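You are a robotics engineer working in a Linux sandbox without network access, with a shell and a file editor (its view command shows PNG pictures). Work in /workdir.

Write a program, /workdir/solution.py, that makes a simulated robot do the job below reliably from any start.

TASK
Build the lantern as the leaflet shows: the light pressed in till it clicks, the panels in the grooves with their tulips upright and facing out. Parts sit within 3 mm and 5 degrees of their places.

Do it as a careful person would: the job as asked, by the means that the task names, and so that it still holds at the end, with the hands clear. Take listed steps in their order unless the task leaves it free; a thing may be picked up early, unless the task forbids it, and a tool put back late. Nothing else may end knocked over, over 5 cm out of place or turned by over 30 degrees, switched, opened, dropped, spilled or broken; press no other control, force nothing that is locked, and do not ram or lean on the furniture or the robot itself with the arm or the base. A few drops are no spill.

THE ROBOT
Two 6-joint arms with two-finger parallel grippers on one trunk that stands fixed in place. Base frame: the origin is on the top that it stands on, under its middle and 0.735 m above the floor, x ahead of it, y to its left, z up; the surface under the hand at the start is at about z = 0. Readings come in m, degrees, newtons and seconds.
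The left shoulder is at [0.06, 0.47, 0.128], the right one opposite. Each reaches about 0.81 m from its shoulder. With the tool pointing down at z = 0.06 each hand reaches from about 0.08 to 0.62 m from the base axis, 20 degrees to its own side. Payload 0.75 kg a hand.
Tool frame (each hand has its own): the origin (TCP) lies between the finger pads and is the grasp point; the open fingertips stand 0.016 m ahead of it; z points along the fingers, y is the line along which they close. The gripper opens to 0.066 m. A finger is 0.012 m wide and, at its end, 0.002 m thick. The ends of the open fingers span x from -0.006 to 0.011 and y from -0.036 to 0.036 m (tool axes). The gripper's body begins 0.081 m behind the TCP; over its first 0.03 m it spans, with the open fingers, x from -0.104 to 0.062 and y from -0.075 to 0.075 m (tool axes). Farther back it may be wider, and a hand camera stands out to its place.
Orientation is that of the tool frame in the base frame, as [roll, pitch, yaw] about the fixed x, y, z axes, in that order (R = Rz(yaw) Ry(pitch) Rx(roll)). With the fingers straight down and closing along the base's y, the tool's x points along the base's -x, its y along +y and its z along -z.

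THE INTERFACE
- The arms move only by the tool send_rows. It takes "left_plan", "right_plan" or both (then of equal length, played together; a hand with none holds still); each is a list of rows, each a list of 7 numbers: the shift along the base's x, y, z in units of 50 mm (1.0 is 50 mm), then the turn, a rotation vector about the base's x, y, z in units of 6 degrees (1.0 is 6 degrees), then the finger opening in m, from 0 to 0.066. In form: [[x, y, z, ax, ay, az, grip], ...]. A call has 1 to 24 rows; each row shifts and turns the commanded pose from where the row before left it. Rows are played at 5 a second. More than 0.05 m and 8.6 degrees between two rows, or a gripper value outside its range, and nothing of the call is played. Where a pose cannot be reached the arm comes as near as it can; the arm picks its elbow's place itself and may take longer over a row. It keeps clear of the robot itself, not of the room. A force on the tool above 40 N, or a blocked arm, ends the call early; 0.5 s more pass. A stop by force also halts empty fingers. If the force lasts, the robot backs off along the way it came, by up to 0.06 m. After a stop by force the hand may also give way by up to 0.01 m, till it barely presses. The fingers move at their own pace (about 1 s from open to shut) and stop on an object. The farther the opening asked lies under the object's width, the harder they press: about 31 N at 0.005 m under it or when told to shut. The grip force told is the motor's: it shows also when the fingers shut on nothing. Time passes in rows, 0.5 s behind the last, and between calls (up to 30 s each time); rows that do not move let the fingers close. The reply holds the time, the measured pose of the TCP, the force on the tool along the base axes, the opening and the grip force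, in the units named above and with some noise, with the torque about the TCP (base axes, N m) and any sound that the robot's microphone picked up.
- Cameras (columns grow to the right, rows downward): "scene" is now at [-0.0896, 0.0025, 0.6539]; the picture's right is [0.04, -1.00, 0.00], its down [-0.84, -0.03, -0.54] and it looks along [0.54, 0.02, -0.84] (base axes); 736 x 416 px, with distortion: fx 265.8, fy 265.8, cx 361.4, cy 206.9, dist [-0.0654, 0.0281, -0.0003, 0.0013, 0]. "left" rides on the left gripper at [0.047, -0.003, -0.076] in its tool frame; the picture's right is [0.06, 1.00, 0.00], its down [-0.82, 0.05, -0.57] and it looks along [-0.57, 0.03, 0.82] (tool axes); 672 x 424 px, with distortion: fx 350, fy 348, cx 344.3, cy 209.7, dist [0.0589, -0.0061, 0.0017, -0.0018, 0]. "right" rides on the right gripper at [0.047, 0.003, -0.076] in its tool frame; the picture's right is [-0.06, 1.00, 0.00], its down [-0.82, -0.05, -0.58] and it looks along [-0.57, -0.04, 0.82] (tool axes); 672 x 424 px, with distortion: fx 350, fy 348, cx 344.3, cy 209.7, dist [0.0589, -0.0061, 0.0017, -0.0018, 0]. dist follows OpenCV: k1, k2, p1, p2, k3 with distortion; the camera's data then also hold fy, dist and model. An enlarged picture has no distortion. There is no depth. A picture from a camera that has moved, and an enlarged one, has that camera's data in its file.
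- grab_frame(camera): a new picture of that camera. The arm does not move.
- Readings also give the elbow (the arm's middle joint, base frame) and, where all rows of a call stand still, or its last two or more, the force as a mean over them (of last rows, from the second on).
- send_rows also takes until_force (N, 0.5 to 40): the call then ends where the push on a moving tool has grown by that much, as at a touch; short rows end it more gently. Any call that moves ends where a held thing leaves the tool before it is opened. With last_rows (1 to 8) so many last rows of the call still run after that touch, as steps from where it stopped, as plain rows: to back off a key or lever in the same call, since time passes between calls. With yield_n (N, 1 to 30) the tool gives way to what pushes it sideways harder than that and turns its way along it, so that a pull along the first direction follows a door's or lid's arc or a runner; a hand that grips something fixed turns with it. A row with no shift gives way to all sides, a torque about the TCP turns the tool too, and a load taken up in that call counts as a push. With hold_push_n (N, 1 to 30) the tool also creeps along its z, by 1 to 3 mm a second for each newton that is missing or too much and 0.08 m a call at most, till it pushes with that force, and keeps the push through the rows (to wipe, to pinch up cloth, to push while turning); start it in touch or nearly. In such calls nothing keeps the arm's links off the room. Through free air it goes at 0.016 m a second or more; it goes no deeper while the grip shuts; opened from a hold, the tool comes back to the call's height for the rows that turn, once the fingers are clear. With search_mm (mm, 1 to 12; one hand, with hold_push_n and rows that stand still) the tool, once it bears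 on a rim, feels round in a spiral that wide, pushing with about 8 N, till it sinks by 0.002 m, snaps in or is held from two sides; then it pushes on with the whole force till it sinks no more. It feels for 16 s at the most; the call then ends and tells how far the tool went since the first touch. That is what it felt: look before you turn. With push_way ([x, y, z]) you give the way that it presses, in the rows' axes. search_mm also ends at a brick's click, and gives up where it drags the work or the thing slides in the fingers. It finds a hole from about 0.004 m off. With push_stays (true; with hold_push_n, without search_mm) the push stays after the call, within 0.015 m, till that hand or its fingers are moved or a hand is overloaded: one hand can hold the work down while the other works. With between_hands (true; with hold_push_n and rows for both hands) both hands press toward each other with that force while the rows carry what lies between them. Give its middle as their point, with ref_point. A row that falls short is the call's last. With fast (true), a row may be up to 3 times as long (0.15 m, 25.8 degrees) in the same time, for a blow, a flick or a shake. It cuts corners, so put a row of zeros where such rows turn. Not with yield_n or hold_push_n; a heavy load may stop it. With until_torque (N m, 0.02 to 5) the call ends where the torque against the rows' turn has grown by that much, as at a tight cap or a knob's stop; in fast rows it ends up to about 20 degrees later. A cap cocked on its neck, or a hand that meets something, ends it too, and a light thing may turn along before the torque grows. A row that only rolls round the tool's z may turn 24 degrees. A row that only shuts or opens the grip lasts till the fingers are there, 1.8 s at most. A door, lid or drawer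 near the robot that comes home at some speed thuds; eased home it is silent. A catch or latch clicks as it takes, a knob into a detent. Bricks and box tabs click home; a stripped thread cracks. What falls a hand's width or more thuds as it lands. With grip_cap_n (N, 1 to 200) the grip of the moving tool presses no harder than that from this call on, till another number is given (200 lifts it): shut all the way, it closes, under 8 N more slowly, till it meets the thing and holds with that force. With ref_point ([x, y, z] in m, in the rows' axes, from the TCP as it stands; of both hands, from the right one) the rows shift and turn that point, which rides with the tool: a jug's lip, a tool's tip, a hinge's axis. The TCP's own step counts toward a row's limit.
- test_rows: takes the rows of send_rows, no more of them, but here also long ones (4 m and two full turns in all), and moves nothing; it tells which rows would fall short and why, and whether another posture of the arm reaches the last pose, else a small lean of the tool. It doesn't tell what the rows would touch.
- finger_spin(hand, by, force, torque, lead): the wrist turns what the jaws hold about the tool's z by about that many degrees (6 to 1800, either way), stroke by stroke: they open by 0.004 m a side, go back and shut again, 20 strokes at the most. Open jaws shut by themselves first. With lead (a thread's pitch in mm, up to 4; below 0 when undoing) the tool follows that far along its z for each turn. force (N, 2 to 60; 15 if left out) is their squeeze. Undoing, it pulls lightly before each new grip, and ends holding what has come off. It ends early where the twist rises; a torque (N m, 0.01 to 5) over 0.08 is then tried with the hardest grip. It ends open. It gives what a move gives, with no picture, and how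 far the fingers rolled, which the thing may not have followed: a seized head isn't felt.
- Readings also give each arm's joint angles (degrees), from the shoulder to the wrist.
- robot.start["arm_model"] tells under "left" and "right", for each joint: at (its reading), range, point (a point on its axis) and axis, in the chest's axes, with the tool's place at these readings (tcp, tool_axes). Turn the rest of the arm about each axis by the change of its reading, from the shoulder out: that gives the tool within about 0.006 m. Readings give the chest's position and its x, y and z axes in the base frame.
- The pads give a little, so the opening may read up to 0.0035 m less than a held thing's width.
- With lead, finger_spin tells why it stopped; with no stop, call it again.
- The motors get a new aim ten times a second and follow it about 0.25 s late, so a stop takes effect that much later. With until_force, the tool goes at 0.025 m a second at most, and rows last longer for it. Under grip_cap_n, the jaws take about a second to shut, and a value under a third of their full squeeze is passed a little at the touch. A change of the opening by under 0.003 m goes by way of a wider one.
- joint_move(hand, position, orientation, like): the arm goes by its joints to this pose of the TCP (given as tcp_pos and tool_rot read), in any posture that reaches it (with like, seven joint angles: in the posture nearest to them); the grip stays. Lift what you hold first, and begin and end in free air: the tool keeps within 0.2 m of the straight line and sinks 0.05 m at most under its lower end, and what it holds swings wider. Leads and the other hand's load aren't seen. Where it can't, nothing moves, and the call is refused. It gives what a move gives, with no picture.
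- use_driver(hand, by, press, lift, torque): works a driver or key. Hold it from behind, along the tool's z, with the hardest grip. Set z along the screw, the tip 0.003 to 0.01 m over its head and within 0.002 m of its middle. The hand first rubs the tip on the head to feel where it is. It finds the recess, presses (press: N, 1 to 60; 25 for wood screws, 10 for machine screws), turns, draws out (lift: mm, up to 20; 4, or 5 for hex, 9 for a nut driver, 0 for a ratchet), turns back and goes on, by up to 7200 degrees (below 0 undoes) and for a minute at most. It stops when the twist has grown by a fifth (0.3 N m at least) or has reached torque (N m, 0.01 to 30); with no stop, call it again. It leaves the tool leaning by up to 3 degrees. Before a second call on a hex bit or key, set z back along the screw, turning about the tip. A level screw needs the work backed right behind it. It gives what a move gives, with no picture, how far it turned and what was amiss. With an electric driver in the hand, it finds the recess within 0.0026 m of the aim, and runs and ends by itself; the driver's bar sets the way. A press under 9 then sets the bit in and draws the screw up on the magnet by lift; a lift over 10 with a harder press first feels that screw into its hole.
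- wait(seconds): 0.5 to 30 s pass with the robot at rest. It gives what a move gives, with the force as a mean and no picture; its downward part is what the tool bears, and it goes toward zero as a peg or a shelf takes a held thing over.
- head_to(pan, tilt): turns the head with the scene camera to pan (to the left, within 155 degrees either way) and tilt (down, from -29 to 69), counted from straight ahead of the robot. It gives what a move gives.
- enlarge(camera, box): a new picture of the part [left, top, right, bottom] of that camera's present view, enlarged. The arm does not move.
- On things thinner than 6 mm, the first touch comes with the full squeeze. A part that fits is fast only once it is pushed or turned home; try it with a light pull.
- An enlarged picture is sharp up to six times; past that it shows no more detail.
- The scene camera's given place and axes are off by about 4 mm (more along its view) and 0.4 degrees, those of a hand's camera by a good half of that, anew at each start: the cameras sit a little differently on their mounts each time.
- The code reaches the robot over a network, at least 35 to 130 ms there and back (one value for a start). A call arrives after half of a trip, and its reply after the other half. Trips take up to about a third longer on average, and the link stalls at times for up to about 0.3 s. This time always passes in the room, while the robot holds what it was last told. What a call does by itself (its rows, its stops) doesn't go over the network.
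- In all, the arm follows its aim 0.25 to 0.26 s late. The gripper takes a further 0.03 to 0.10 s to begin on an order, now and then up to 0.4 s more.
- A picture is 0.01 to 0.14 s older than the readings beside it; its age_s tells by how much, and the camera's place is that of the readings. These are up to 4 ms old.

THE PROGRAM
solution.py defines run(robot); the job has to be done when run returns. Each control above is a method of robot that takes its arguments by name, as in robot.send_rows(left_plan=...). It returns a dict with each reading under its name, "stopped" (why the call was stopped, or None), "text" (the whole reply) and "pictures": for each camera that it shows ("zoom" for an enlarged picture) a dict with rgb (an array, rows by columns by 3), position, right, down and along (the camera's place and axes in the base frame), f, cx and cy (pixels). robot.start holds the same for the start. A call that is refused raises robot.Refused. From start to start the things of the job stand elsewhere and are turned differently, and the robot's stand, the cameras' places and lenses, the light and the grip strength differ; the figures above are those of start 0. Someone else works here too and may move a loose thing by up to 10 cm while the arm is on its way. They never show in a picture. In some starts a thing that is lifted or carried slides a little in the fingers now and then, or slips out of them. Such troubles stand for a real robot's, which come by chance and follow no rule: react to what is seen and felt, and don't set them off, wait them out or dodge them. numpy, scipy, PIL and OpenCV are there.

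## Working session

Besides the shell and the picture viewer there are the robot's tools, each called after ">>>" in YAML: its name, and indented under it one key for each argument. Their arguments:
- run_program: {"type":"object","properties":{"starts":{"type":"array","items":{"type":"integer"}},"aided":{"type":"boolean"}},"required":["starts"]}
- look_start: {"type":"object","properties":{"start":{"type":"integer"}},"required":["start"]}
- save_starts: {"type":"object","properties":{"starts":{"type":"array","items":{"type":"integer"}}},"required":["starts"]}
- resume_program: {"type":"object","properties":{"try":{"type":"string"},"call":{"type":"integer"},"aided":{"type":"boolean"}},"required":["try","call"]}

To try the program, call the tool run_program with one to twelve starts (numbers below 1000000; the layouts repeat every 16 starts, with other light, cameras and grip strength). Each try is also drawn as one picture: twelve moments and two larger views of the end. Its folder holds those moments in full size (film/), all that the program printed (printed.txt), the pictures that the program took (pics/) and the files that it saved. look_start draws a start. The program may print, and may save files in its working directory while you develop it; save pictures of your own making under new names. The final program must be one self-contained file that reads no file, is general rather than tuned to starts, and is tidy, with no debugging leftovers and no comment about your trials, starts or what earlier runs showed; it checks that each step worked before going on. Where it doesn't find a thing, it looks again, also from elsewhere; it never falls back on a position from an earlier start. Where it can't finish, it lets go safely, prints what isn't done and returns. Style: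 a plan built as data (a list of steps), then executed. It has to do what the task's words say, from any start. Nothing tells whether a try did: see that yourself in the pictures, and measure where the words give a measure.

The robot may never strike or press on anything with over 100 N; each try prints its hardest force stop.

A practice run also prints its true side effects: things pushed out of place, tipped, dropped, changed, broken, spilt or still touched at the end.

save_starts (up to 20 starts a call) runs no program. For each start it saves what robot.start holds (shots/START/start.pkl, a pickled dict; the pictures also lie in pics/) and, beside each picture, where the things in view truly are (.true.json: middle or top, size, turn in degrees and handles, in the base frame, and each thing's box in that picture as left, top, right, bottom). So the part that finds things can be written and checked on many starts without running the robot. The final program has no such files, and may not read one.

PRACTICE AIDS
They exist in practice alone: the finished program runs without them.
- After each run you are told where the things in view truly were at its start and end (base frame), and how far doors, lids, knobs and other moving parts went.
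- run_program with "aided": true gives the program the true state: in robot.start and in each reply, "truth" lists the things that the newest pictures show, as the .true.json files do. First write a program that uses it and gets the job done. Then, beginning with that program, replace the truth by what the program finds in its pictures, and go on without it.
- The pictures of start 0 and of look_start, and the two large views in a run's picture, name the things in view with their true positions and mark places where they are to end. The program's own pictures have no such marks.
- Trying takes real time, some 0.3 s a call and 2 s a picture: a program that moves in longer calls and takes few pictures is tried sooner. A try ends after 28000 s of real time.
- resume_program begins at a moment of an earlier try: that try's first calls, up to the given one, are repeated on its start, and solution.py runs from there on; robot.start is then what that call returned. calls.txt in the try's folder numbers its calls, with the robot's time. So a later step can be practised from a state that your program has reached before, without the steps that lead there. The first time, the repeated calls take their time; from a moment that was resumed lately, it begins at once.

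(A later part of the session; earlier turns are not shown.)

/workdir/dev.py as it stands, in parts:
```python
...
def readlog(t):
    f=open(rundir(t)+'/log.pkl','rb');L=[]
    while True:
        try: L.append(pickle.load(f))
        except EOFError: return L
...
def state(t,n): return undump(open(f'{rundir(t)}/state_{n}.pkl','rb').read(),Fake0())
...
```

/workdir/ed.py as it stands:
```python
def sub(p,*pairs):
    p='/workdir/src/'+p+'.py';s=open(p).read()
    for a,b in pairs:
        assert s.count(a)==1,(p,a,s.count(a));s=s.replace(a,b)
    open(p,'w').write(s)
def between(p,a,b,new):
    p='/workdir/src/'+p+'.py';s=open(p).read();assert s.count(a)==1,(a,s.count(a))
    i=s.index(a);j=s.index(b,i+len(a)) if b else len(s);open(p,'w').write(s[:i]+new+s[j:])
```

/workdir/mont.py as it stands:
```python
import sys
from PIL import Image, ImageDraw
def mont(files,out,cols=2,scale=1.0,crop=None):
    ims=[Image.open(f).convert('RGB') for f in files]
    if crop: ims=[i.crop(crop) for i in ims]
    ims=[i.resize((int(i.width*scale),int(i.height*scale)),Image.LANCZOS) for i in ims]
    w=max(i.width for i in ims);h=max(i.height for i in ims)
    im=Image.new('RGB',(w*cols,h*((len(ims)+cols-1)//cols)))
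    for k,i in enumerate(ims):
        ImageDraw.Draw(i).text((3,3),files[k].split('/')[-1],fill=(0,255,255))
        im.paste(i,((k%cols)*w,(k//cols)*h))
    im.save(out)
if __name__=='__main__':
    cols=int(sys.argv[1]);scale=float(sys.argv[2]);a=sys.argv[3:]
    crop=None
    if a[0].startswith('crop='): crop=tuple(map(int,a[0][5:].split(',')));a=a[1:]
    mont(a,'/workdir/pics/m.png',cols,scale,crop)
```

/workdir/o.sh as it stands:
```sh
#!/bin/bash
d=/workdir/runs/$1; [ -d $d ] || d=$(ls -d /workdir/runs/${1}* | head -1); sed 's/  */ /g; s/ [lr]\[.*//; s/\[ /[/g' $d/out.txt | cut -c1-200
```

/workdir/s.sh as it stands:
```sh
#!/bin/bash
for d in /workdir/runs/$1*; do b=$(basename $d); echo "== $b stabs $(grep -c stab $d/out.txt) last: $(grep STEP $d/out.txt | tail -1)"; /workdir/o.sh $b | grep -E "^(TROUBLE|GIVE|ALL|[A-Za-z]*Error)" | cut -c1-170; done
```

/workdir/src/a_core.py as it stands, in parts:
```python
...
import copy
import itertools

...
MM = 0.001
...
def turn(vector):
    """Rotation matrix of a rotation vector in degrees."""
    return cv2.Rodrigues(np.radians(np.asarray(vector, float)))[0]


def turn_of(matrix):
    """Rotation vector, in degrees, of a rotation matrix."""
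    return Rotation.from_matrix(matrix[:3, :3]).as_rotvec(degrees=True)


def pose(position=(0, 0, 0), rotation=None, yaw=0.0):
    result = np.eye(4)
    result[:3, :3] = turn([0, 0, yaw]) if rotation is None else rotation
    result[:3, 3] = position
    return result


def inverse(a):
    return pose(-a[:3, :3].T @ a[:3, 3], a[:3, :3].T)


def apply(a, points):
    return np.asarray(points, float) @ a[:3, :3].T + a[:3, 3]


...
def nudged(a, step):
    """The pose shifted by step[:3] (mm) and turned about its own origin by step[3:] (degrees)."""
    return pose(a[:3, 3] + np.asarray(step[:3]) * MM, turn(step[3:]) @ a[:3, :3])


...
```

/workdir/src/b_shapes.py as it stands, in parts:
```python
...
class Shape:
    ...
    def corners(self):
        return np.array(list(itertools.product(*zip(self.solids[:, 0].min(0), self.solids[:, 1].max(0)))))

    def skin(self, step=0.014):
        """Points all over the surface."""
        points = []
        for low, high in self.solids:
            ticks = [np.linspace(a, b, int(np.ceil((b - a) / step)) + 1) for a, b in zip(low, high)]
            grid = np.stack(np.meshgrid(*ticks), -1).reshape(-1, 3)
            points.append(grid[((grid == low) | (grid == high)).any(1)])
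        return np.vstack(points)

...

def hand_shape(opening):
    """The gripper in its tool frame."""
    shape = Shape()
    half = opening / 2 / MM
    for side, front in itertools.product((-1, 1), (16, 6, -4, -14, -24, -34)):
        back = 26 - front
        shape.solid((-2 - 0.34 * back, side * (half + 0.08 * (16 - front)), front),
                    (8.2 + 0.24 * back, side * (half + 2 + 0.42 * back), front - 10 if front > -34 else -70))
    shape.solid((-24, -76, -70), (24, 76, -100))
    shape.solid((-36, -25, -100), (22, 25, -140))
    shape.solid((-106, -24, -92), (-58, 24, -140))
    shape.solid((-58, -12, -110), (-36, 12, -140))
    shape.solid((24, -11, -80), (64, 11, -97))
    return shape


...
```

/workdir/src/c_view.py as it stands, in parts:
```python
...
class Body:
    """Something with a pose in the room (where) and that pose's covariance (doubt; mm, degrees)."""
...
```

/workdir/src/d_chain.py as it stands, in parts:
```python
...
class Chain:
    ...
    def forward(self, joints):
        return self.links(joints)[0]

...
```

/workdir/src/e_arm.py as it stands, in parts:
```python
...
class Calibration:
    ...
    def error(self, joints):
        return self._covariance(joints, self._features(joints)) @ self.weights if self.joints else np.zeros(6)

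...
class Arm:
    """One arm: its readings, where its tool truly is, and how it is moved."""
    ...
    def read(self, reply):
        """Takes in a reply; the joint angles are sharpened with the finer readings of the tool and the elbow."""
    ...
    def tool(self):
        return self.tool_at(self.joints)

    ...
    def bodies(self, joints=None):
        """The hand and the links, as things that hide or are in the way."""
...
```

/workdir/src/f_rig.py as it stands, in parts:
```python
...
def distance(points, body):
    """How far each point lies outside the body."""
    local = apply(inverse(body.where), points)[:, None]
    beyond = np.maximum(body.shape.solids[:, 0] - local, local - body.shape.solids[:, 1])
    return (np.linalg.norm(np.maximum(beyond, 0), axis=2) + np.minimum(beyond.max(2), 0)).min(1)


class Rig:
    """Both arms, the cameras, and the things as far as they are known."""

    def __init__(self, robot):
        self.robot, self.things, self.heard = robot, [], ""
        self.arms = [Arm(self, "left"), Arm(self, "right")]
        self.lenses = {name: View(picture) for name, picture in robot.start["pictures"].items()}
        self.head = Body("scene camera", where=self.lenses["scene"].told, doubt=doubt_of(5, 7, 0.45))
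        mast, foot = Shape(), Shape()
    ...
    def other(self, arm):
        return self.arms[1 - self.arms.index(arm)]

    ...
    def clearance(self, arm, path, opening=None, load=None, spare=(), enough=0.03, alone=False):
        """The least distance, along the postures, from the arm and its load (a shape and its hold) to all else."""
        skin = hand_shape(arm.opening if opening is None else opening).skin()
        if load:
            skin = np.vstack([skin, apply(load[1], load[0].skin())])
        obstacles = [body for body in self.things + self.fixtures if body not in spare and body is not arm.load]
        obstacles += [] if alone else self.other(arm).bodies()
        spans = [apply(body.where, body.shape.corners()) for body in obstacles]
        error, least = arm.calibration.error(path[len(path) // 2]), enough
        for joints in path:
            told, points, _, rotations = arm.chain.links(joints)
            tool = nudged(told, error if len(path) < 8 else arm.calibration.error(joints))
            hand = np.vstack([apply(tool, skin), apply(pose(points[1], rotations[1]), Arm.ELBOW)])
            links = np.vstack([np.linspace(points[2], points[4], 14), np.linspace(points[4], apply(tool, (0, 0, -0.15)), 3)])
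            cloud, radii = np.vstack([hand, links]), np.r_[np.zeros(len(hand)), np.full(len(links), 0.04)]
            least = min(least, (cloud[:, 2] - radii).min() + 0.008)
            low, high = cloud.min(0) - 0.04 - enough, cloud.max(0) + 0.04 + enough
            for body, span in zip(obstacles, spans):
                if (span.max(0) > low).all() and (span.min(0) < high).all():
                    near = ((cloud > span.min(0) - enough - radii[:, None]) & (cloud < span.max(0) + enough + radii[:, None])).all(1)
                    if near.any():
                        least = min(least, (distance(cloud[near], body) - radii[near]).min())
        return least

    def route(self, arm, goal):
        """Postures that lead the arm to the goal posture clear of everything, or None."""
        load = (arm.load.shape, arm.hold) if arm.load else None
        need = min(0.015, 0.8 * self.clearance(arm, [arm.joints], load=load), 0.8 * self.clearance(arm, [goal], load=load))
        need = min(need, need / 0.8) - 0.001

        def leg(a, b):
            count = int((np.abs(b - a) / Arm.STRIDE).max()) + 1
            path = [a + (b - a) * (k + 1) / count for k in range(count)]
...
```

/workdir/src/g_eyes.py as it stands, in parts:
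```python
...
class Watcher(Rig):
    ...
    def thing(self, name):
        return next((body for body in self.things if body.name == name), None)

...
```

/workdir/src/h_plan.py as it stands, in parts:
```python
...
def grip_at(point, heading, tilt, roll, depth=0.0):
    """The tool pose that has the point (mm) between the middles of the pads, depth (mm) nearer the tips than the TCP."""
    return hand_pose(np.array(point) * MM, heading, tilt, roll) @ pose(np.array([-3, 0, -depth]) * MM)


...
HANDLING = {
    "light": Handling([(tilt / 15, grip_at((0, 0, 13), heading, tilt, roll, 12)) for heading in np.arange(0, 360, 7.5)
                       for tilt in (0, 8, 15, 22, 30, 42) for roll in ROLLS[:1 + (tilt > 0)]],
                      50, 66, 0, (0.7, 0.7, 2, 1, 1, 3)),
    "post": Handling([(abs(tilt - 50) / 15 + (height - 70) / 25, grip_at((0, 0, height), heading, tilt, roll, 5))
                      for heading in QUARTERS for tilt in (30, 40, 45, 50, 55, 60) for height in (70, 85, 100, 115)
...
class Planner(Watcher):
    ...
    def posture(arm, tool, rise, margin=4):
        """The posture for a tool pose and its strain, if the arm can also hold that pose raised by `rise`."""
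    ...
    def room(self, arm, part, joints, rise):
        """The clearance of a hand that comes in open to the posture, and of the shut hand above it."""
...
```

>>> run_program:
  starts: [49,50,52,53,55,56,57,58]
  aided: true

```text
start 49: the program ran to its end; ended at 488 s after 774 calls; force stops 5, the hardest at 58 N; side effects: none; picture: runs/023_start49/film.png
truly, at the start (base frame, m): lantern plinth middle [0.216, -0.025, 0.014], turned -90.0 degrees; grooved post middle [0.161, 0.351, 0.089], turned 0.0 degrees; tulip panel middle [0.164, -0.245, 0.073], turned -90.0 degrees; grooved post middle [0.161, 0.287, 0.089], turned 0.0 degrees; tulip panel middle [0.234, -0.245, 0.073], turned -90.0 degrees; grooved post middle [0.161, 0.223, 0.089], turned 180.0 degrees; tulip panel middle [0.304, -0.245, 0.073], turned -90.0 degrees; grooved post middle [0.161, 0.159, 0.089], turned -90.0 degrees; tulip panel middle [0.374, -0.245, 0.073], turned -90.0 degrees; top frame middle [0.311, 0.255, 0.026], turned -90.0 degrees; lantern lid middle [0.338, -0.457, 0.025], turned 66.0 degrees; puck light middle [0.149, -0.358, 0.023], turned 121.0 degrees; lantern leaflet middle [0.526, 0.065, 0.133], turned -91.0 degrees; post board middle [0.266, 0.255, 0.013], turned -90.0 degrees; panel board middle [0.266, -0.305, 0.013], turned -90.0 degrees
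truly, at the end (base frame, m): lantern plinth middle [0.216, -0.025, 0.014], turned -90.0 degrees; grooved post middle [0.161, 0.351, 0.089], turned 0.0 degrees; tulip panel middle [0.166, -0.243, 0.073], turned -90.0 degrees; grooved post middle [0.161, 0.287, 0.089], turned 0.0 degrees; tulip panel middle [0.234, -0.244, 0.073], turned -90.0 degrees; grooved post middle [0.161, 0.223, 0.089], turned 180.0 degrees; tulip panel middle [0.304, -0.244, 0.073], turned -90.0 degrees; grooved post middle [0.161, 0.159, 0.089], turned -90.0 degrees; tulip panel middle [0.374, -0.245, 0.073], turned -90.0 degrees; top frame middle [0.311, 0.255, 0.026], turned -90.0 degrees; lantern lid middle [0.338, -0.457, 0.025], turned 66.0 degrees; puck light middle [0.15, -0.358, 0.023], turned 121.0 degrees; panel board middle [0.266, -0.304, 0.013], turned -90.0 degrees; post board middle [0.266, 0.255, 0.013], turned -90.0 degrees
lay the light in its recess: the hand does not get round the light
lay the light in its recess: the right arm was stopped: stopped in row 5 (right hand): the force on the tool passed its limit at 46 N (the readings are from after the stop); the commanded pose is now the measured one
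lay the light in its recess: the right arm was stopped: stopped in row 4 (right hand): the force on the tool passed its limit at 49 N (the readings are from after the stop); the commanded pose is now the measured one
lay the light in its recess: the right arm was stopped: stopped in row 5 (right hand): the force on the tool passed its limit at 44 N (the readings are from after the stop); the commanded pose is now the measured one
lay the light in its recess: the right arm was stopped: stopped in row 4 (right hand): the force on the tool passed its limit at 58 N (the readings are from after the stop); the commanded pose is now the measured one
lay the light in its recess: the right arm was stopped: stopped in row 5 (right hand): the force on the tool passed its limit at 48 N (the readings are from after the stop); the commanded pose is now the measured one

start 50: the program ran to its end; ended at 1264 s after 1038 calls; force stops 0; side effects: none; picture: runs/023_start50/film.png
truly, at the start (base frame, m): lantern plinth middle [0.316, -0.075, 0.014], turned -90.0 degrees; grooved post middle [0.261, 0.301, 0.089], turned 0.0 degrees; tulip panel middle [0.264, -0.295, 0.073], turned -90.0 degrees; grooved post middle [0.261, 0.237, 0.089], turned 0.0 degrees; tulip panel middle [0.334, -0.295, 0.073], turned -90.0 degrees; grooved post middle [0.261, 0.173, 0.089], turned 180.0 degrees; tulip panel middle [0.404, -0.295, 0.073], turned -90.0 degrees; grooved post middle [0.261, 0.109, 0.089], turned -90.0 degrees; tulip panel middle [0.474, -0.295, 0.073], turned -90.0 degrees; top frame middle [0.411, 0.205, 0.026], turned -90.0 degrees; lantern lid middle [0.3, -0.497, 0.026], turned 12.0 degrees; puck light middle [0.445, -0.531, 0.014], turned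 -11.0 degrees; post board middle [0.366, 0.205, 0.013], turned -90.0 degrees; panel board middle [0.366, -0.355, 0.013], turned -90.0 degrees; lantern leaflet middle [0.632, -0.073, 0.133], turned -91.0 degrees
truly, at the end (base frame, m): lantern plinth middle [0.316, -0.075, 0.014], turned -90.0 degrees; grooved post middle [0.371, -0.13, 0.092], turned 90.0 degrees; tulip panel middle [0.265, -0.295, 0.073], turned -90.0 degrees; grooved post middle [0.261, -0.13, 0.092], turned 0.0 degrees; tulip panel middle [0.336, -0.295, 0.073], turned -90.0 degrees; grooved post middle [0.371, -0.02, 0.092], turned 180.0 degrees; tulip panel middle [0.404, -0.295, 0.073], turned -90.0 degrees; grooved post middle [0.261, -0.02, 0.092], turned -180.0 degrees; tulip panel middle [0.474, -0.295, 0.073], turned -90.0 degrees; top frame middle [0.411, 0.205, 0.026], turned -90.0 degrees; lantern lid middle [0.3, -0.497, 0.026], turned 12.0 degrees; puck light middle [0.316, -0.075, 0.034], turned 78.0 degrees; panel board middle [0.366, -0.355, 0.013], turned -90.0 degrees; post board middle [0.366, 0.205, 0.013], turned -90.0 degrees
slide in the left panel: the panel does not go in
slide in the left panel: the panel does not go in
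slide in the left panel: the panel does not go in
slide in the left panel: the panel does not go in
slide in the left panel: the panel does not go in
slide in the left panel: the panel does not go in

start 52: the program ran to its end; ended at 810 s after 548 calls; force stops 0; side effects: none; picture: runs/023_start52/film.png
truly, at the start (base frame, m): lantern plinth middle [0.316, -0.075, 0.014], turned -90.0 degrees; grooved post middle [0.261, 0.301, 0.089], turned 0.0 degrees; tulip panel middle [0.264, -0.295, 0.073], turned -90.0 degrees; grooved post middle [0.261, 0.237, 0.089], turned 0.0 degrees; tulip panel middle [0.334, -0.295, 0.073], turned -90.0 degrees; grooved post middle [0.261, 0.173, 0.089], turned 180.0 degrees; tulip panel middle [0.404, -0.295, 0.073], turned -90.0 degrees; grooved post middle [0.261, 0.109, 0.089], turned -90.0 degrees; tulip panel middle [0.474, -0.295, 0.073], turned -90.0 degrees; top frame middle [0.411, 0.205, 0.026], turned -90.0 degrees; lantern lid middle [0.522, -0.439, 0.026], turned 49.0 degrees; puck light middle [0.206, -0.458, 0.02], turned 25.0 degrees; panel board middle [0.366, -0.355, 0.013], turned -90.0 degrees; post board middle [0.366, 0.205, 0.013], turned -90.0 degrees; lantern leaflet middle [0.63, -0.07, 0.133], turned -91.0 degrees
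truly, at the end (base frame, m): lantern plinth middle [0.316, -0.075, 0.014], turned -90.0 degrees; grooved post middle [0.371, -0.13, 0.092], turned 90.0 degrees; tulip panel middle [0.261, -0.076, 0.092], turned -90.0 degrees; grooved post middle [0.261, -0.13, 0.092], turned 0.0 degrees; tulip panel middle [0.315, -0.02, 0.092], turned 180.0 degrees; grooved post middle [0.371, -0.02, 0.092], turned 180.0 degrees; grooved post middle [0.261, -0.02, 0.092], turned -90.0 degrees; tulip panel middle [0.315, -0.131, 0.092], turned 0.0 degrees; top frame middle [0.316, -0.075, 0.163], turned -90.0 degrees; lantern lid middle [0.317, -0.075, 0.178], turned 90.0 degrees; panel board middle [0.366, -0.355, 0.013], turned -90.0 degrees; post board middle [0.366, 0.205, 0.013], turned -90.0 degrees

start 53: the program ran to its end; ended at 780 s after 533 calls; force stops 0; side effects: none; picture: runs/023_start53/film.png
truly, at the start (base frame, m): lantern plinth middle [0.316, -0.075, 0.014], turned -90.0 degrees; grooved post middle [0.261, 0.301, 0.089], turned 0.0 degrees; tulip panel middle [0.259, -0.308, 0.073], turned -89.0 degrees; grooved post middle [0.261, 0.237, 0.089], turned 0.0 degrees; tulip panel middle [0.329, -0.307, 0.073], turned -89.0 degrees; grooved post middle [0.261, 0.173, 0.089], turned 180.0 degrees; tulip panel middle [0.399, -0.306, 0.073], turned -89.0 degrees; grooved post middle [0.261, 0.109, 0.089], turned -90.0 degrees; tulip panel middle [0.469, -0.304, 0.073], turned -89.0 degrees; top frame middle [0.411, 0.205, 0.026], turned -90.0 degrees; lantern lid middle [0.397, -0.539, 0.023], turned -121.0 degrees; puck light middle [0.201, -0.281, 0.02], turned 109.0 degrees; post board middle [0.366, 0.205, 0.013], turned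 -90.0 degrees; panel board middle [0.362, -0.366, 0.013], turned -89.0 degrees; lantern leaflet middle [0.63, -0.075, 0.133], turned -89.0 degrees
truly, at the end (base frame, m): lantern plinth middle [0.316, -0.075, 0.014], turned -90.0 degrees; grooved post middle [0.371, -0.13, 0.092], turned 90.0 degrees; tulip panel middle [0.261, -0.075, 0.092], turned -90.0 degrees; grooved post middle [0.261, -0.13, 0.092], turned 0.0 degrees; tulip panel middle [0.317, -0.02, 0.092], turned -180.0 degrees; grooved post middle [0.371, -0.02, 0.092], turned 180.0 degrees; grooved post middle [0.261, -0.02, 0.092], turned -90.0 degrees; tulip panel middle [0.315, -0.13, 0.092], turned 0.0 degrees; top frame middle [0.316, -0.075, 0.163], turned -90.0 degrees; lantern lid middle [0.316, -0.075, 0.178], turned -90.0 degrees; panel board middle [0.362, -0.366, 0.013], turned -89.0 degrees; post board middle [0.366, 0.205, 0.013], turned -90.0 degrees

start 55: the program ran to its end; ended at 776 s after 529 calls; force stops 0; side effects: none; picture: runs/023_start55/film.png
truly, at the start (base frame, m): lantern plinth middle [0.316, -0.075, 0.014], turned -90.0 degrees; grooved post middle [0.261, 0.301, 0.089], turned 0.0 degrees; tulip panel middle [0.264, -0.295, 0.073], turned -90.0 degrees; grooved post middle [0.261, 0.237, 0.089], turned 0.0 degrees; tulip panel middle [0.334, -0.295, 0.073], turned -90.0 degrees; grooved post middle [0.261, 0.173, 0.089], turned 180.0 degrees; tulip panel middle [0.404, -0.295, 0.073], turned -90.0 degrees; grooved post middle [0.261, 0.109, 0.089], turned -90.0 degrees; tulip panel middle [0.474, -0.295, 0.073], turned -90.0 degrees; top frame middle [0.411, 0.205, 0.026], turned -90.0 degrees; lantern lid middle [0.458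, -0.547, 0.022], turned 134.0 degrees; puck light middle [0.16, -0.359, 0.014], turned -163.0 degrees; post board middle [0.366, 0.205, 0.013], turned -90.0 degrees; panel board middle [0.366, -0.355, 0.013], turned -90.0 degrees; lantern leaflet middle [0.634, -0.075, 0.133], turned -90.0 degrees
truly, at the end (base frame, m): lantern plinth middle [0.316, -0.075, 0.014], turned -90.0 degrees; grooved post middle [0.371, -0.13, 0.092], turned 90.0 degrees; tulip panel middle [0.26, -0.076, 0.092], turned -90.0 degrees; grooved post middle [0.261, -0.13, 0.092], turned 0.0 degrees; tulip panel middle [0.316, -0.02, 0.092], turned -180.0 degrees; grooved post middle [0.371, -0.02, 0.092], turned 180.0 degrees; tulip panel middle [0.371, -0.076, 0.092], turned 90.0 degrees; grooved post middle [0.261, -0.02, 0.092], turned -91.0 degrees; tulip panel middle [0.316, -0.131, 0.092], turned 0.0 degrees; top frame middle [0.316, -0.076, 0.163], turned -90.0 degrees; lantern lid middle [0.316, -0.076, 0.178], turned -180.0 degrees; panel board middle [0.366, -0.355, 0.013], turned -90.0 degrees; post board middle [0.366, 0.205, 0.013], turned -90.0 degrees

start 56: the program ran to its end; ended at 878 s after 592 calls; force stops 0; side effects: none; picture: runs/023_start56/film.png
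truly, at the start (base frame, m): lantern plinth middle [0.316, 0.025, 0.014], turned -90.0 degrees; grooved post middle [0.261, 0.401, 0.089], turned 0.0 degrees; tulip panel middle [0.26, -0.211, 0.073], turned -89.0 degrees; grooved post middle [0.261, 0.337, 0.089], turned 0.0 degrees; tulip panel middle [0.33, -0.21, 0.073], turned -89.0 degrees; grooved post middle [0.261, 0.273, 0.089], turned -180.0 degrees; tulip panel middle [0.4, -0.209, 0.073], turned -89.0 degrees; grooved post middle [0.261, 0.209, 0.089], turned -90.0 degrees; tulip panel middle [0.47, -0.208, 0.073], turned -89.0 degrees; top frame middle [0.411, 0.305, 0.026], turned -90.0 degrees; lantern lid middle [0.388, -0.34, 0.027], turned -65.0 degrees; panel board middle [0.363, -0.269, 0.013], turned -89.0 degrees; post board middle [0.366, 0.305, 0.013], turned -90.0 degrees; lantern leaflet middle [0.63, 0.031, 0.133], turned -89.0 degrees
truly, at the end (base frame, m): lantern plinth middle [0.316, 0.025, 0.014], turned -90.0 degrees; grooved post middle [0.371, -0.03, 0.092], turned 90.0 degrees; tulip panel middle [0.371, 0.026, 0.092], turned 90.0 degrees; grooved post middle [0.261, -0.03, 0.092], turned 0.0 degrees; tulip panel middle [0.315, 0.08, 0.092], turned -180.0 degrees; grooved post middle [0.261, 0.08, 0.092], turned -90.0 degrees; tulip panel middle [0.261, 0.025, 0.092], turned -90.0 degrees; grooved post middle [0.371, 0.08, 0.092], turned 180.0 degrees; tulip panel middle [0.316, -0.03, 0.092], turned 0.0 degrees; top frame middle [0.316, 0.026, 0.163], turned -90.0 degrees; lantern lid middle [0.316, 0.026, 0.178], turned 0.0 degrees; post board middle [0.366, 0.305, 0.013], turned -90.0 degrees; panel board middle [0.363, -0.269, 0.013], turned -89.0 degrees

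start 57: the program ran to its end; ended at 751 s after 526 calls; force stops 0; side effects: none; picture: runs/023_start57/film.png
truly, at the start (base frame, m): lantern plinth middle [0.316, -0.075, 0.014], turned -90.0 degrees; grooved post middle [0.261, 0.301, 0.089], turned 0.0 degrees; tulip panel middle [0.261, -0.321, 0.073], turned -89.0 degrees; grooved post middle [0.261, 0.237, 0.089], turned 0.0 degrees; tulip panel middle [0.331, -0.32, 0.073], turned -89.0 degrees; grooved post middle [0.261, 0.173, 0.089], turned -180.0 degrees; tulip panel middle [0.401, -0.32, 0.073], turned -89.0 degrees; grooved post middle [0.261, 0.109, 0.089], turned -90.0 degrees; tulip panel middle [0.471, -0.319, 0.073], turned -89.0 degrees; top frame middle [0.411, 0.205, 0.026], turned -90.0 degrees; lantern lid middle [0.482, -0.45, 0.027], turned 168.0 degrees; puck light middle [0.236, -0.479, 0.023], turned -99.0 degrees; post board middle [0.366, 0.205, 0.013], turned -90.0 degrees; panel board middle [0.364, -0.38, 0.013], turned -89.0 degrees; lantern leaflet middle [0.634, -0.075, 0.133], turned -90.0 degrees
truly, at the end (base frame, m): lantern plinth middle [0.316, -0.075, 0.014], turned -90.0 degrees; grooved post middle [0.371, -0.13, 0.092], turned 90.0 degrees; tulip panel middle [0.261, -0.075, 0.092], turned -90.0 degrees; grooved post middle [0.261, -0.13, 0.092], turned 0.0 degrees; tulip panel middle [0.315, -0.02, 0.092], turned 180.0 degrees; grooved post middle [0.371, -0.02, 0.092], turned -180.0 degrees; grooved post middle [0.261, -0.02, 0.092], turned -90.0 degrees; tulip panel middle [0.315, -0.13, 0.092], turned 0.0 degrees; top frame middle [0.316, -0.075, 0.163], turned -90.0 degrees; lantern lid middle [0.316, -0.075, 0.178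], turned -180.0 degrees; panel board middle [0.364, -0.38, 0.013], turned -89.0 degrees; post board middle [0.366, 0.205, 0.013], turned -90.0 degrees

start 58: the program ran to its end; ended at 785 s after 559 calls; force stops 0; side effects: none; picture: runs/023_start58/film.png
truly, at the start (base frame, m): lantern plinth middle [0.316, -0.075, 0.014], turned -90.0 degrees; grooved post middle [0.261, 0.301, 0.089], turned 0.0 degrees; tulip panel middle [0.264, -0.295, 0.073], turned -90.0 degrees; grooved post middle [0.261, 0.237, 0.089], turned 0.0 degrees; tulip panel middle [0.334, -0.295, 0.073], turned -90.0 degrees; grooved post middle [0.261, 0.173, 0.089], turned -180.0 degrees; tulip panel middle [0.404, -0.295, 0.073], turned -90.0 degrees; grooved post middle [0.261, 0.109, 0.089], turned -90.0 degrees; tulip panel middle [0.474, -0.295, 0.073], turned -90.0 degrees; top frame middle [0.411, 0.205, 0.026], turned -90.0 degrees; lantern lid middle [0.454, -0.482, 0.027], turned 95.0 degrees; puck light middle [0.309, -0.42, 0.023], turned -77.0 degrees; post board middle [0.366, 0.205, 0.013], turned -90.0 degrees; panel board middle [0.366, -0.355, 0.013], turned -90.0 degrees; lantern leaflet middle [0.625, -0.055, 0.133], turned -90.0 degrees
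truly, at the end (base frame, m): lantern plinth middle [0.316, -0.075, 0.014], turned -90.0 degrees; grooved post middle [0.371, -0.13, 0.092], turned 90.0 degrees; tulip panel middle [0.26, -0.076, 0.092], turned -90.0 degrees; grooved post middle [0.261, -0.13, 0.092], turned 0.0 degrees; tulip panel middle [0.316, -0.019, 0.092], turned -180.0 degrees; grooved post middle [0.371, -0.02, 0.092], turned -180.0 degrees; tulip panel middle [0.371, -0.076, 0.092], turned 90.0 degrees; grooved post middle [0.261, -0.02, 0.092], turned -90.0 degrees; tulip panel middle [0.316, -0.131, 0.092], turned 0.0 degrees; top frame middle [0.316, -0.075, 0.163], turned -90.0 degrees; lantern lid middle [0.317, -0.075, 0.178], turned -180.0 degrees; panel board middle [0.366, -0.355, 0.013], turned -90.0 degrees; post board middle [0.366, 0.205, 0.013], turned -90.0 degrees
```

```bash
cd /workdir; ./s.sh 023 | cut -c1-110; ./o.sh 023_start49 | grep -vE "obs .* (post|panel|plinth|frame|lid)" | cut -c1-130| head -40; grep -h MB runs/023*/out.txt | awk '{print $3}' | sort -n | tail -1
```

```text
== 023_start49 stabs 0 last: STEP lay the light in its recess
TROUBLE 111 lay the light in its recess the hand does not get round the light
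TROUBLE 224 lay the light in its recess the right arm was stopped: stopped in row 5 (right hand): the force on
TROUBLE 348 lay the light in its recess the right arm was stopped: stopped in row 4 (right hand): the force on
TROUBLE 492 lay the light in its recess the right arm was stopped: stopped in row 5 (right hand): the force on
TROUBLE 621 lay the light in its recess the right arm was stopped: stopped in row 4 (right hand): the force on
TROUBLE 770 lay the light in its recess the right arm was stopped: stopped in row 5 (right hand): the force on
GIVE UP
== 023_start50 stabs 60 last: STEP slide in the left panel
TROUBLE 434 slide in the left panel the panel does not go in
TROUBLE 538 slide in the left panel the panel does not go in
TROUBLE 645 slide in the left panel the panel does not go in
TROUBLE 751 slide in the left panel the panel does not go in
TROUBLE 899 slide in the left panel the panel does not go in
TROUBLE 1003 slide in the left panel the panel does not go in
GIVE UP
== 023_start52 stabs 13 last: STEP check the lantern
ALL DONE
== 023_start53 stabs 11 last: STEP check the lantern
ALL DONE
== 023_start55 stabs 11 last: STEP check the lantern
ALL DONE
== 023_start56 stabs 12 last: STEP check the lantern
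ALL DONE
== 023_start57 stabs 11 last: STEP check the lantern
ALL DONE
== 023_start58 stabs 13 last: STEP check the lantern
ALL DONE
STEP find the parts
 obs 17 light 0.91 [1.4 -2.7 -4.4 -0.3 -0.3 0. ] 0.2s
 obs 45 light 0.89 [-1.1 1.5 2.7 -0. 0.2 -0. ]
state 45 308 MB
STEP lay the light in its recess
take light right 5.13 [58. -22. 152. -4. 56. -30.] [72. 34. 74. -2. 80. -19.]
 obs 104 light 0.88 [0. -0.1 0.1 -0.1 -0.1 0. ]
 trim 106 [9.6 12.9 12.6] -> [9.4 12.5 13. ] [3.9 -2.2 -1.2] 5
TROUBLE 111 lay the light in its recess the hand does not get round the light
state 111 309 MB
 obs 118 light 0.88 [0.6 0.1 -0.4 0.2 0. 0. ] 0.1s
take light right 5.69 [65. -17. 150. -9. 59. -28.] [69. 40. 65. 5. 89. 15.]
 obs 222 light 0.88 [0.7 0.1 0.2 -0.5 -0.4 -0. ]
TROUBLE 224 lay the light in its recess the right arm was stopped: stopped in row 5 (right hand): the force on the tool passed its
state 224 309 MB
 obs 232 light 0.89 [0. 0. -0.7 0.6 0.3 -0. ] 0.2s
take light right 6.61 [65. -16. 150. -9. 60. -28.] [69. 40. 65. 5. 89. 14.]
 obs 346 light 0.88 [0. -0. 0.1 -0.3 -0.2 0. ]
TROUBLE 348 lay the light in its recess the right arm was stopped: stopped in row 4 (right hand): the force on the tool passed its
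state 348 309 MB
 obs 356 light 0.88 [-0. 0.1 -0.7 0.8 0.5 1.3] 0.3s
take light right 7.65 [65. -16. 150. -10. 60. -27.] [69. 40. 65. 5. 89. 14.]
 obs 490 light 0.88 [0. 0. 0. -0.1 -0.1 -0. ]
TROUBLE 492 lay the light in its recess the right arm was stopped: stopped in row 5 (right hand): the force on the tool passed its
state 492 309 MB
 obs 500 light 0.90 [-0.1 0.2 -0.5 0.6 0.4 -3.6] 0.3s
 obs 504 light 0.91 [-0.3 0.4 0.4 0.4 0.2 -3.5]
take light right 7.29 [67. -13. 148. -11. 65. 155.] [73. 17. 105. -7. 36. 17.]
 obs 619 light 0.79 [0.3 -0.4 -0.1 -0.2 -0.2 0. ]
TROUBLE 621 lay the light in its recess the right arm was stopped: stopped in row 4 (right hand): the force on the tool passed its
state 621 309 MB
 obs 629 light 0.91 [0.1 0. -0.4 -0. 0. 3.3] 0.2s
 obs 633 light 0.91 [-0.4 0.4 0.6 0.2 0.2 -3. ]
take light right 8.27 [65. -17. 150. -9. 59. -29.] [69. 40. 64. 3. 90. 8.]
 obs 768 light 0.88 [0.4 -0.5 -0.1 -0.5 -0.4 -0.1]
TROUBLE 770 lay the light in its recess the right arm was stopped: stopped in row 5 (right hand): the force on the tool passed its
GIVE UP
435
```

```bash
cd /workdir && python3 - <<'E'
from dev import *
L=readlog('023_start49')
n=0
for k,(nm,kw,r) in enumerate(L):
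    if nm=='test_rows': n+=1
    if nm=='send_rows' and (r['stopped'] or (r['right_tcp_pos'][2]<0.06 and k<90)): print(k,len(kw.get('right_plan',[])),r['right_tcp_pos'],r['right_tool_rot'],r['right_force'],r['right_joint angles'],(r['stopped'] or '')[:18])
print(n)
E
```

```text
224 7 [0.1561, -0.3401, 0.0515] [-177.8, -12.8, -82.5] [-3.2, -3.5, 5.5] [64.4, -19.7, 0.0, 147.7, -10.0, 62.0, -27.9] stopped in row 5 (
348 6 [0.1536, -0.3414, 0.0519] [-177.7, -13.5, -82.3] [-2.0, -1.7, 5.6] [65.4, -19.8, 0.0, 147.8, -10.3, 62.7, -27.0] stopped in row 4 (
492 7 [0.1534, -0.3416, 0.0519] [-177.8, -13.6, -82.5] [-3.4, -0.9, 4.5] [65.4, -19.7, 0.0, 147.7, -10.2, 62.8, -26.9] stopped in row 5 (
621 7 [0.1564, -0.342, 0.057] [178.1, 19.8, 97.2] [-2.5, -1.0, 5.3] [67.3, -15.5, 0.0, 144.4, -12.3, 68.0, 156.0] stopped in row 4 (
770 7 [0.154, -0.34, 0.0515] [-177.8, -12.9, -82.3] [-2.7, -2.2, 5.5] [65.1, -19.8, 0.0, 147.7, -10.0, 62.2, -27.4] stopped in row 5 (
544
```

```bash
cd /workdir && ls runs/023_start49/film | tr '\n' ' '; python3 - <<'E'
from dev import *
L=readlog('023_start49')
for k in list(range(103,113))+[223,224,225]:
    nm,kw,r=L[k]
    if 'right_tcp_pos' in r: print(k,nm,r['t'],r['right_tcp_pos'],r['right_tool_rot'],r['right_force'],r['right_torque'],r['right_joint angles'],[l for l in r['text'].splitlines() if 'reach' in l])
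rig=state('023_start49',111);a=rig.arms[1]
print(a.calibration.error(a.joints),a.tool[:3,3]*1e3)
skin=hand_shape(.066).skin(.005);w=apply(a.tool,skin)
for b in rig.things+rig.fixtures+a.bodies()[2:]:
    d=distance(w,b)
    if d.min()<.05: print(b.name,round(d.min()*1e3,1),skin[d.argmin()]*1e3,w[d.argmin()]*1e3)
E
python3 mont.py 1 1 runs/023_start49/film.png
```

```text
00_0s.png 01_22s.png 02_50s.png 03_71s.png 04_112s.png 05_134s.png 06_172s.png 07_220s.png 08_280s.png 09_341s.png 10_427s.png 11_488s.png 105 send_rows 118.7 [0.1478, -0.3471, 0.0598] [179.4, -7.5, -89.3] [2.6, 2.2, -0.3] [0.05, 0.03, 0.09] [59.0, -25.6, 0.0, 149.3, -3.8, 63.1, -29.9] []
106 send_rows 120.7 [0.1577, -0.3378, 0.0474] [-178.0, -3.4, -90.8] [-1.5, -14.1, 31.5] [3.66, -0.29, -0.03] [57.9, -24.4, 0.0, 151.1, -4.3, 55.3, -28.9] []
107 send_rows 121.9 [0.1577, -0.3376, 0.0473] [-178.0, -3.4, -90.9] [-2.4, -13.6, 30.2] [3.86, -0.35, -0.17] [57.9, -24.4, 0.0, 151.1, -4.3, 55.2, -28.9] []
108 send_rows 123.0 [0.1576, -0.3375, 0.0473] [-178.0, -3.4, -90.9] [-1.3, -14.2, 29.7] [3.85, -0.36, -0.13] [57.9, -24.4, 0.0, 151.1, -4.2, 55.2, -28.9] []
109 send_rows 124.2 [0.1576, -0.3375, 0.0473] [-178.0, -3.4, -90.8] [-1.3, -11.6, 26.9] [4.13, -0.46, -0.32] [57.9, -24.4, 0.0, 151.1, -4.2, 55.3, -28.9] []
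110 send_rows 125.4 [0.1574, -0.3377, 0.0474] [-178.1, -3.4, -90.7] [-1.9, -10.2, 28.0] [4.15, -0.49, -0.41] [57.9, -24.4, 0.0, 151.1, -4.1, 55.4, -29.1] []
111 send_rows 126.6 [0.1574, -0.3381, 0.0478] [-178.2, -3.7, -90.6] [-3.2, -10.2, 25.8] [3.92, -0.53, -0.35] [57.8, -24.4, 0.0, 151.0, -4.2, 55.6, -29.2] []
112 send_rows 129.0 [0.1565, -0.3356, 0.0881] [-178.2, -3.7, -90.3] [-0.6, -1.3, -1.7] [0.1, -0.05, 0.04] [58.5, -29.8, 0.0, 145.6, -3.8, 66.5, -29.8] []
223 send_rows 229.3 [0.1467, -0.3433, 0.0585] [179.7, -14.9, -81.5] [1.8, 2.6, -1.8] [0.07, 0.1, 0.02] [65.8, -19.9, 0.0, 146.5, -8.4, 66.4, -28.5] []
224 send_rows 230.9 [0.1561, -0.3401, 0.0515] [-177.8, -12.8, -82.5] [-3.2, -3.5, 5.5] [0.6, -0.47, 0.16] [64.4, -19.7, 0.0, 147.7, -10.0, 62.0, -27.9] []
225 send_rows 233.1 [0.1511, -0.3319, 0.0901] [-178.8, -12.8, -82.1] [-1.2, 0.1, -3.0] [-0.03, -0.07, -0.05] [66.0, -23.6, 0.0, 141.8, -8.2, 72.3, -28.9] []
[ 5.77  0.45 -0.16 -0.66 -0.36 -0.84] [ 163.21 -337.64   47.53]
panel board 20.7 [-5.4 39.2 16. ] [ 124.76 -332.59   29.69]
light 0.9 [10.6 33.  16. ] [ 130.55 -348.68   31.13]
panel -1.4 [-72.4  -9.6 -92. ] [ 171.31 -258.69  134.13]
panel 19.2 [-24. -76. -90.] [ 236.48 -308.6   138.3 ]
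foot 38.3 [ 64.  11. -80.] [ 147.69 -395.11  131.64]
foot 38.7 [10.6 39.2 16. ] [ 124.36 -348.54   30.9 ]
foot 41.7 [ 24.  76. -70.] [  84.13 -354.52  116.2 ]
link 23.2 [  22.  -25. -140.] [ 182.55 -349.5   189.64]
```

View /workdir/pics/m.png

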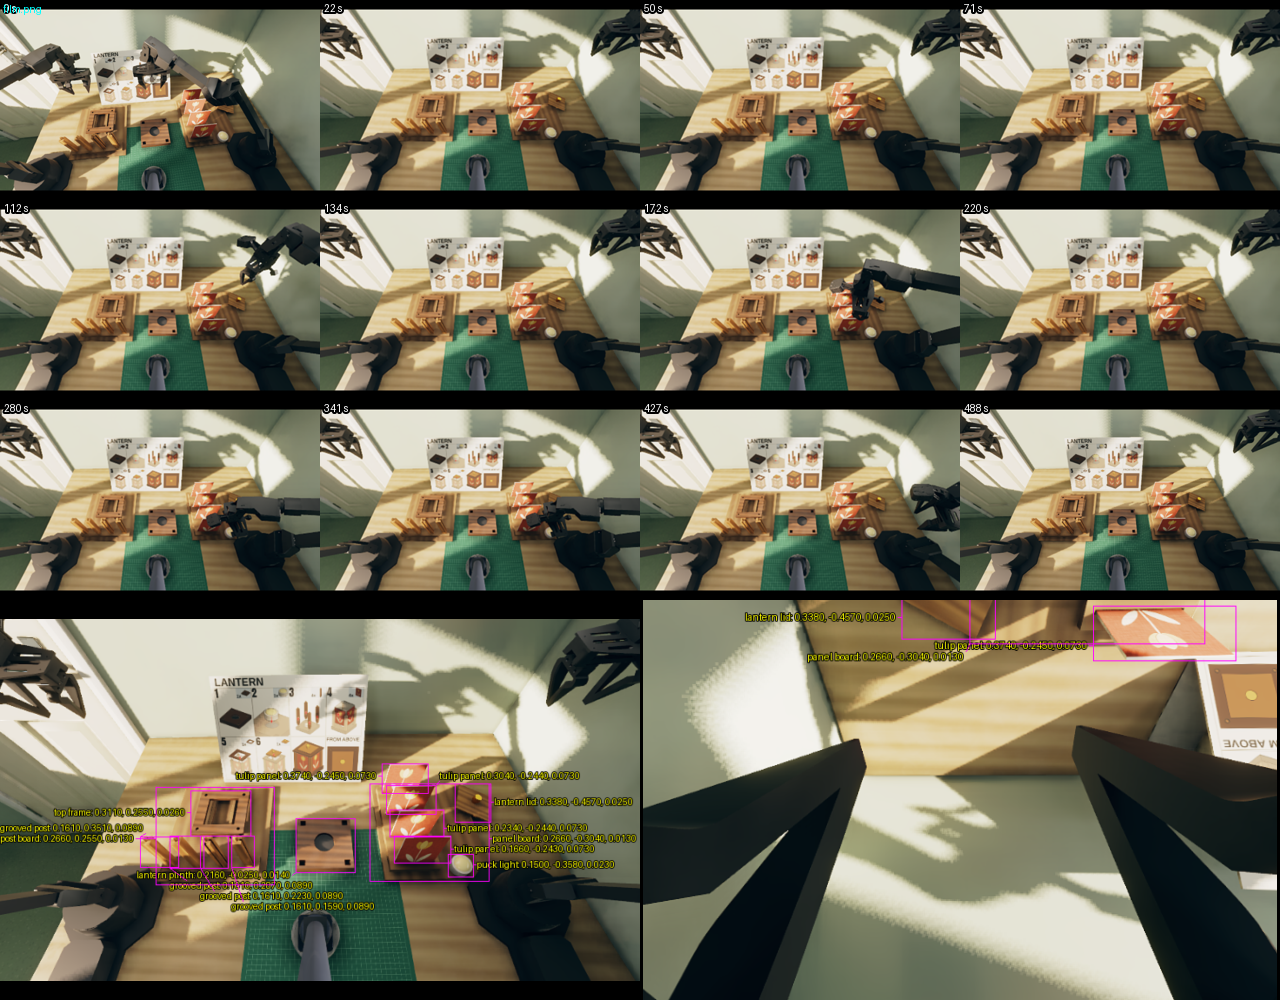

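```bash
cd /workdir
python3 - <<'E'
from ed import *
between('f_rig','''        skin = hand_shape(arm.opening if''','''    def route(self''','''        carried = [Body("hand", hand_shape(arm.opening if opening is None else opening), pose())]
        carried += [Body("load", *load)] if load else []
        skin = np.vstack([apply(body.where, body.shape.skin) for body in carried])
        obstacles = [body for body in self.things + self.fixtures if body not in spare and body is not arm.load]
        obstacles += [] if alone else self.other(arm).bodies()
        spans = [apply(body.where, body.shape.corners()) for body in obstacles]
        thin = np.vstack([np.zeros((0, 3))] + [apply(body.where, body.shape.skin) for body in obstacles if body.name in HANDLING])
        error, least = arm.calibration.error(path[len(path) // 2]), enough
        for joints in path:
            told, points, _, rotations = arm.chain.links(joints)
            tool = nudged(told, error if len(path) < 8 else arm.calibration.error(joints))
            hand = np.vstack([apply(tool, skin), apply(pose(points[1], rotations[1]), Arm.ELBOW)])
            links = np.vstack([np.linspace(points[2], points[4], 14), np.linspace(points[4], apply(tool, (0, 0, -0.15)), 3)])
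            cloud, radii = np.vstack([hand, links]), np.r_[np.zeros(len(hand)), np.full(len(links), 0.04)]
            least = min(least, (cloud[:, 2] - radii).min() + 0.008)
            low, high = cloud.min(0) - 0.04 - enough, cloud.max(0) + 0.04 + enough
            for body, span in zip(obstacles, spans):
                if (span.max(0) > low).all() and (span.min(0) < high).all():
                    near = within(cloud, span, enough + radii[:, None])
                    least = (distance(cloud[near], body) - radii[near]).min(initial=least)
            local = apply(inverse(tool), thin)
            for body in carried:
                least = distance(local[within(local, skin, enough)], body).min(initial=least)
        return least

''')
sub('f_rig',('''class Rig:''','''def within(points, others, margin):
    """Which of the points lie within the margin of the box round the others."""
    return ((points > others.min(0) - margin) & (points < others.max(0) + margin)).all(1)


class Rig:'''))
sub('b_shapes',('''    def skin(self, step=0.014):
        """Points all over the surface."""
        points = []
''','''    @functools.cached_property
    def skin(self):
        """Points all over the surface."""
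        points, step = [], 0.014
'''),('''def hand_shape(opening):''','''@functools.lru_cache(32)
def hand_shape(opening):'''))
sub('a_core',('import itertools','import functools\nimport itertools'))
import re
for f in ('h_plan',):
    p=f'src/{f}.py';s=open(p).read().replace('.skin()','.skin');open(p,'w').write(s)
E
grep -n "skin(" src/*.py
cat > t21.py <<'E'
from dev import *
# guard data
D=[]
for l in open('runs/022_start33/out.txt'):
    if '[' in l and 'dict' not in l: D.append((tuple(map(float,l.split()[:3])),'every row' in l))
rig=state('021_start33',172);a=rig.arms[1];part=rig.thing('light')
feet=[b for b in rig.fixtures if b.name=='foot'][3:]
o=[]
for (h,t,r),ok in D:
    q,_=rig.posture(a,part.where@grip_at((0,0,13),h,t,r,12),.03)
    if q is None: continue
    w=apply(a.chain.forward(q),hand_shape(.066).skin);d=np.min([distance(w,b) for b in feet],0);o.append((round(d.min()*1e3,1),ok,h,t,r,(hand_shape(.066).skin[d.argmin()]*1e3).round().tolist()))
for x in sorted(o): print(*x)
E
python3 t21.py | awk 'NR%2==0' | cut -c1-70
```

```text
src/b_shapes.py:42:    def skin(self):
-4.7 False 150.0 10.0 180.0 [0.0, -76.0, -80.0]
-3.8 False 150.0 30.0 0.0 [-24.0, 76.0, -70.0]
-3.2 False 135.0 55.0 180.0 [-12.0, -48.0, -4.0]
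-3.0 False 330.0 30.0 0.0 [-24.0, -76.0, -70.0]
-2.7 False 135.0 55.0 0.0 [-24.0, 76.0, -70.0]
-2.0 False 330.0 55.0 0.0 [13.0, -43.0, 6.0]
-1.0 False 150.0 42.0 180.0 [-9.0, -43.0, 6.0]
-0.6 False 165.0 20.0 0.0 [-24.0, 76.0, -70.0]
-0.1 False 150.0 42.0 0.0 [13.0, 43.0, 6.0]
1.1 True 255.0 20.0 0.0 [-106.0, -24.0, -92.0]
1.4 False 165.0 55.0 0.0 [15.0, 48.0, -4.0]
2.4 False 315.0 55.0 0.0 [15.0, -48.0, -4.0]
2.6 True 210.0 20.0 0.0 [-106.0, 24.0, -92.0]
3.0 False 315.0 30.0 0.0 [-5.0, -39.0, 16.0]
3.2 False 165.0 20.0 180.0 [11.0, -39.0, 16.0]
3.4 False 165.0 30.0 180.0 [11.0, -39.0, 16.0]
4.1 False 300.0 20.0 0.0 [-5.0, -39.0, 16.0]
4.3 False 165.0 30.0 0.0 [-5.0, 39.0, 16.0]
4.7 False 180.0 20.0 0.0 [-5.0, 39.0, 16.0]
4.8 False 180.0 10.0 180.0 [11.0, -39.0, 16.0]
5.2 False 180.0 30.0 0.0 [-5.0, 39.0, 16.0]
5.4 False 300.0 20.0 180.0 [11.0, 39.0, 16.0]
5.9 False 300.0 42.0 0.0 [-5.0, -39.0, 16.0]
6.3 False 300.0 42.0 180.0 [11.0, 39.0, 16.0]
7.1 False 180.0 55.0 0.0 [3.0, 39.0, 16.0]
8.3 False 195.0 20.0 0.0 [-5.0, 39.0, 16.0]
8.7 True 195.0 30.0 180.0 [11.0, -39.0, 16.0]
8.9 False 195.0 10.0 180.0 [11.0, -39.0, 16.0]
9.0 True 195.0 42.0 180.0 [11.0, -39.0, 16.0]
9.3 True 195.0 42.0 0.0 [-5.0, 39.0, 16.0]
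10.4 True 285.0 20.0 180.0 [11.0, 39.0, 16.0]
10.8 False 285.0 10.0 180.0 [11.0, 39.0, 16.0]
11.5 True 285.0 55.0 0.0 [-5.0, -39.0, 16.0]
15.5 True 210.0 10.0 180.0 [11.0, -39.0, 16.0]
18.1 True 270.0 10.0 180.0 [11.0, 39.0, 16.0]
23.5 True 225.0 20.0 180.0 [11.0, -39.0, 16.0]
29.0 True 240.0 10.0 180.0 [64.0, -11.0, -80.0]
```

```bash
cd /workdir && cat > t21.py <<'E'
from dev import *
rig=state('023_start49',45);a=rig.arms[1];part=rig.thing('light');print(part.where[:3,3]*1e3,turn_of(part.where),a.chain.range.tolist())
feet=[b for b in rig.fixtures if b.name=='foot'][3:]
o=[]
for h,t,r,lean,z in itertools.product(np.arange(150,300,7.5),(8,15,22,30,42,55),(0,180),(-14,-7,0,7,14),(15,)):
    g=pose(np.array([0,0,z])*MM,turn(lean*turn([0,0,h])[:,0]))@grip_at((0,0,0),h,t,r,12)
    q,_=rig.posture(a,part.where@g,.03)
    if q is None: continue
    w=apply(a.chain.forward(q),hand_shape(.066).skin);d=np.min([distance(w,b) for b in feet],0).min()
    if d<.004: continue
    c=rig.clearance(a,[q],.066,spare=[part],alone=True)
    if c>.002: o.append((round(min(c,rig.room(a,part,q,.03))*1e3,1),round(d*1e3,1),h,t,r,lean,q.round()))
for x in sorted(o,key=lambda x:-x[0])[:24]: print(*x)
E
time python3 t21.py
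```

```text
[ 153.83 -354.81    9.94] [-0.11  0.08 -0.01] [[-175.0, 175.0], [-104.0, 70.0], [2.0, 178.0], [-175.0, 175.0], [-105.0, 126.0], [-175.0, 175.0]]
8.6 7.4 277.5 15 0 0 [ 63. -18. 150.  -9.  61. 150.]
8.0 5.5 165.0 30 180 0 [ 23.  -8. 147.  20.  67.  25.]
7.7 5.0 165.0 42 0 0 [  19.    0.  144.   23.   74. -161.]
7.2 5.1 165.0 42 180 0 [ 18.   2. 143.  23.  74.  18.]
6.7 4.7 157.5 30 0 0 [  21.  -11.  150.   23.   66. -151.]
6.7 4.1 165.0 55 0 0 [  15.   11.  139.   25.   82. -167.]
6.4 4.5 157.5 30 180 0 [ 21. -10. 149.  22.  66.  28.]
6.1 5.3 165.0 30 0 0 [  24.  -10.  148.   21.   67. -154.]
5.8 12.2 285.0 8 0 -7 [ 53. -20. 150.  -2.  60. 128.]
5.8 10.4 292.5 8 0 -7 [ 55. -20. 151.  -3.  60. 123.]
5.7 6.7 150.0 8 180 7 [ 42. -20. 151.   7.  59.  68.]
5.5 5.4 165.0 22 180 0 [ 28. -15. 150.  17.  63.  32.]
5.1 5.7 150.0 15 0 7 [  36.  -18.  151.   13.   61. -121.]
4.9 5.7 150.0 15 180 7 [ 35. -17. 150.  13.  61.  57.]
4.8 5.4 165.0 22 0 0 [  29.  -16.  150.   18.   63. -147.]
4.6 9.8 285.0 15 0 0 [ 64. -19. 151. -10.  60. 145.]
4.4 5.0 150.0 22 0 7 [  29.  -15.  150.   18.   64. -131.]
4.3 4.2 165.0 22 180 -7 [ 23. -18. 153.  22.  61.  22.]
4.1 4.9 150.0 22 180 7 [ 28. -14. 149.  17.  63.  48.]
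3.9 4.1 172.5 30 0 -7 [  22.  -10.  149.   22.   67. -167.]
3.8 4.4 150.0 30 0 7 [  23.  -10.  148.   22.   67. -139.]
3.8 12.6 285.0 15 0 -7 [ 59. -15. 148.  -6.  63. 136.]
3.7 12.8 277.5 15 180 7 [ 71. -19. 152. -14.  59. -18.]
3.6 9.9 277.5 15 180 14 [ 78. -21. 154. -20.  59.  -5.]
real	0m6.692s
user	0m6.816s
sys	0m0.064s
```

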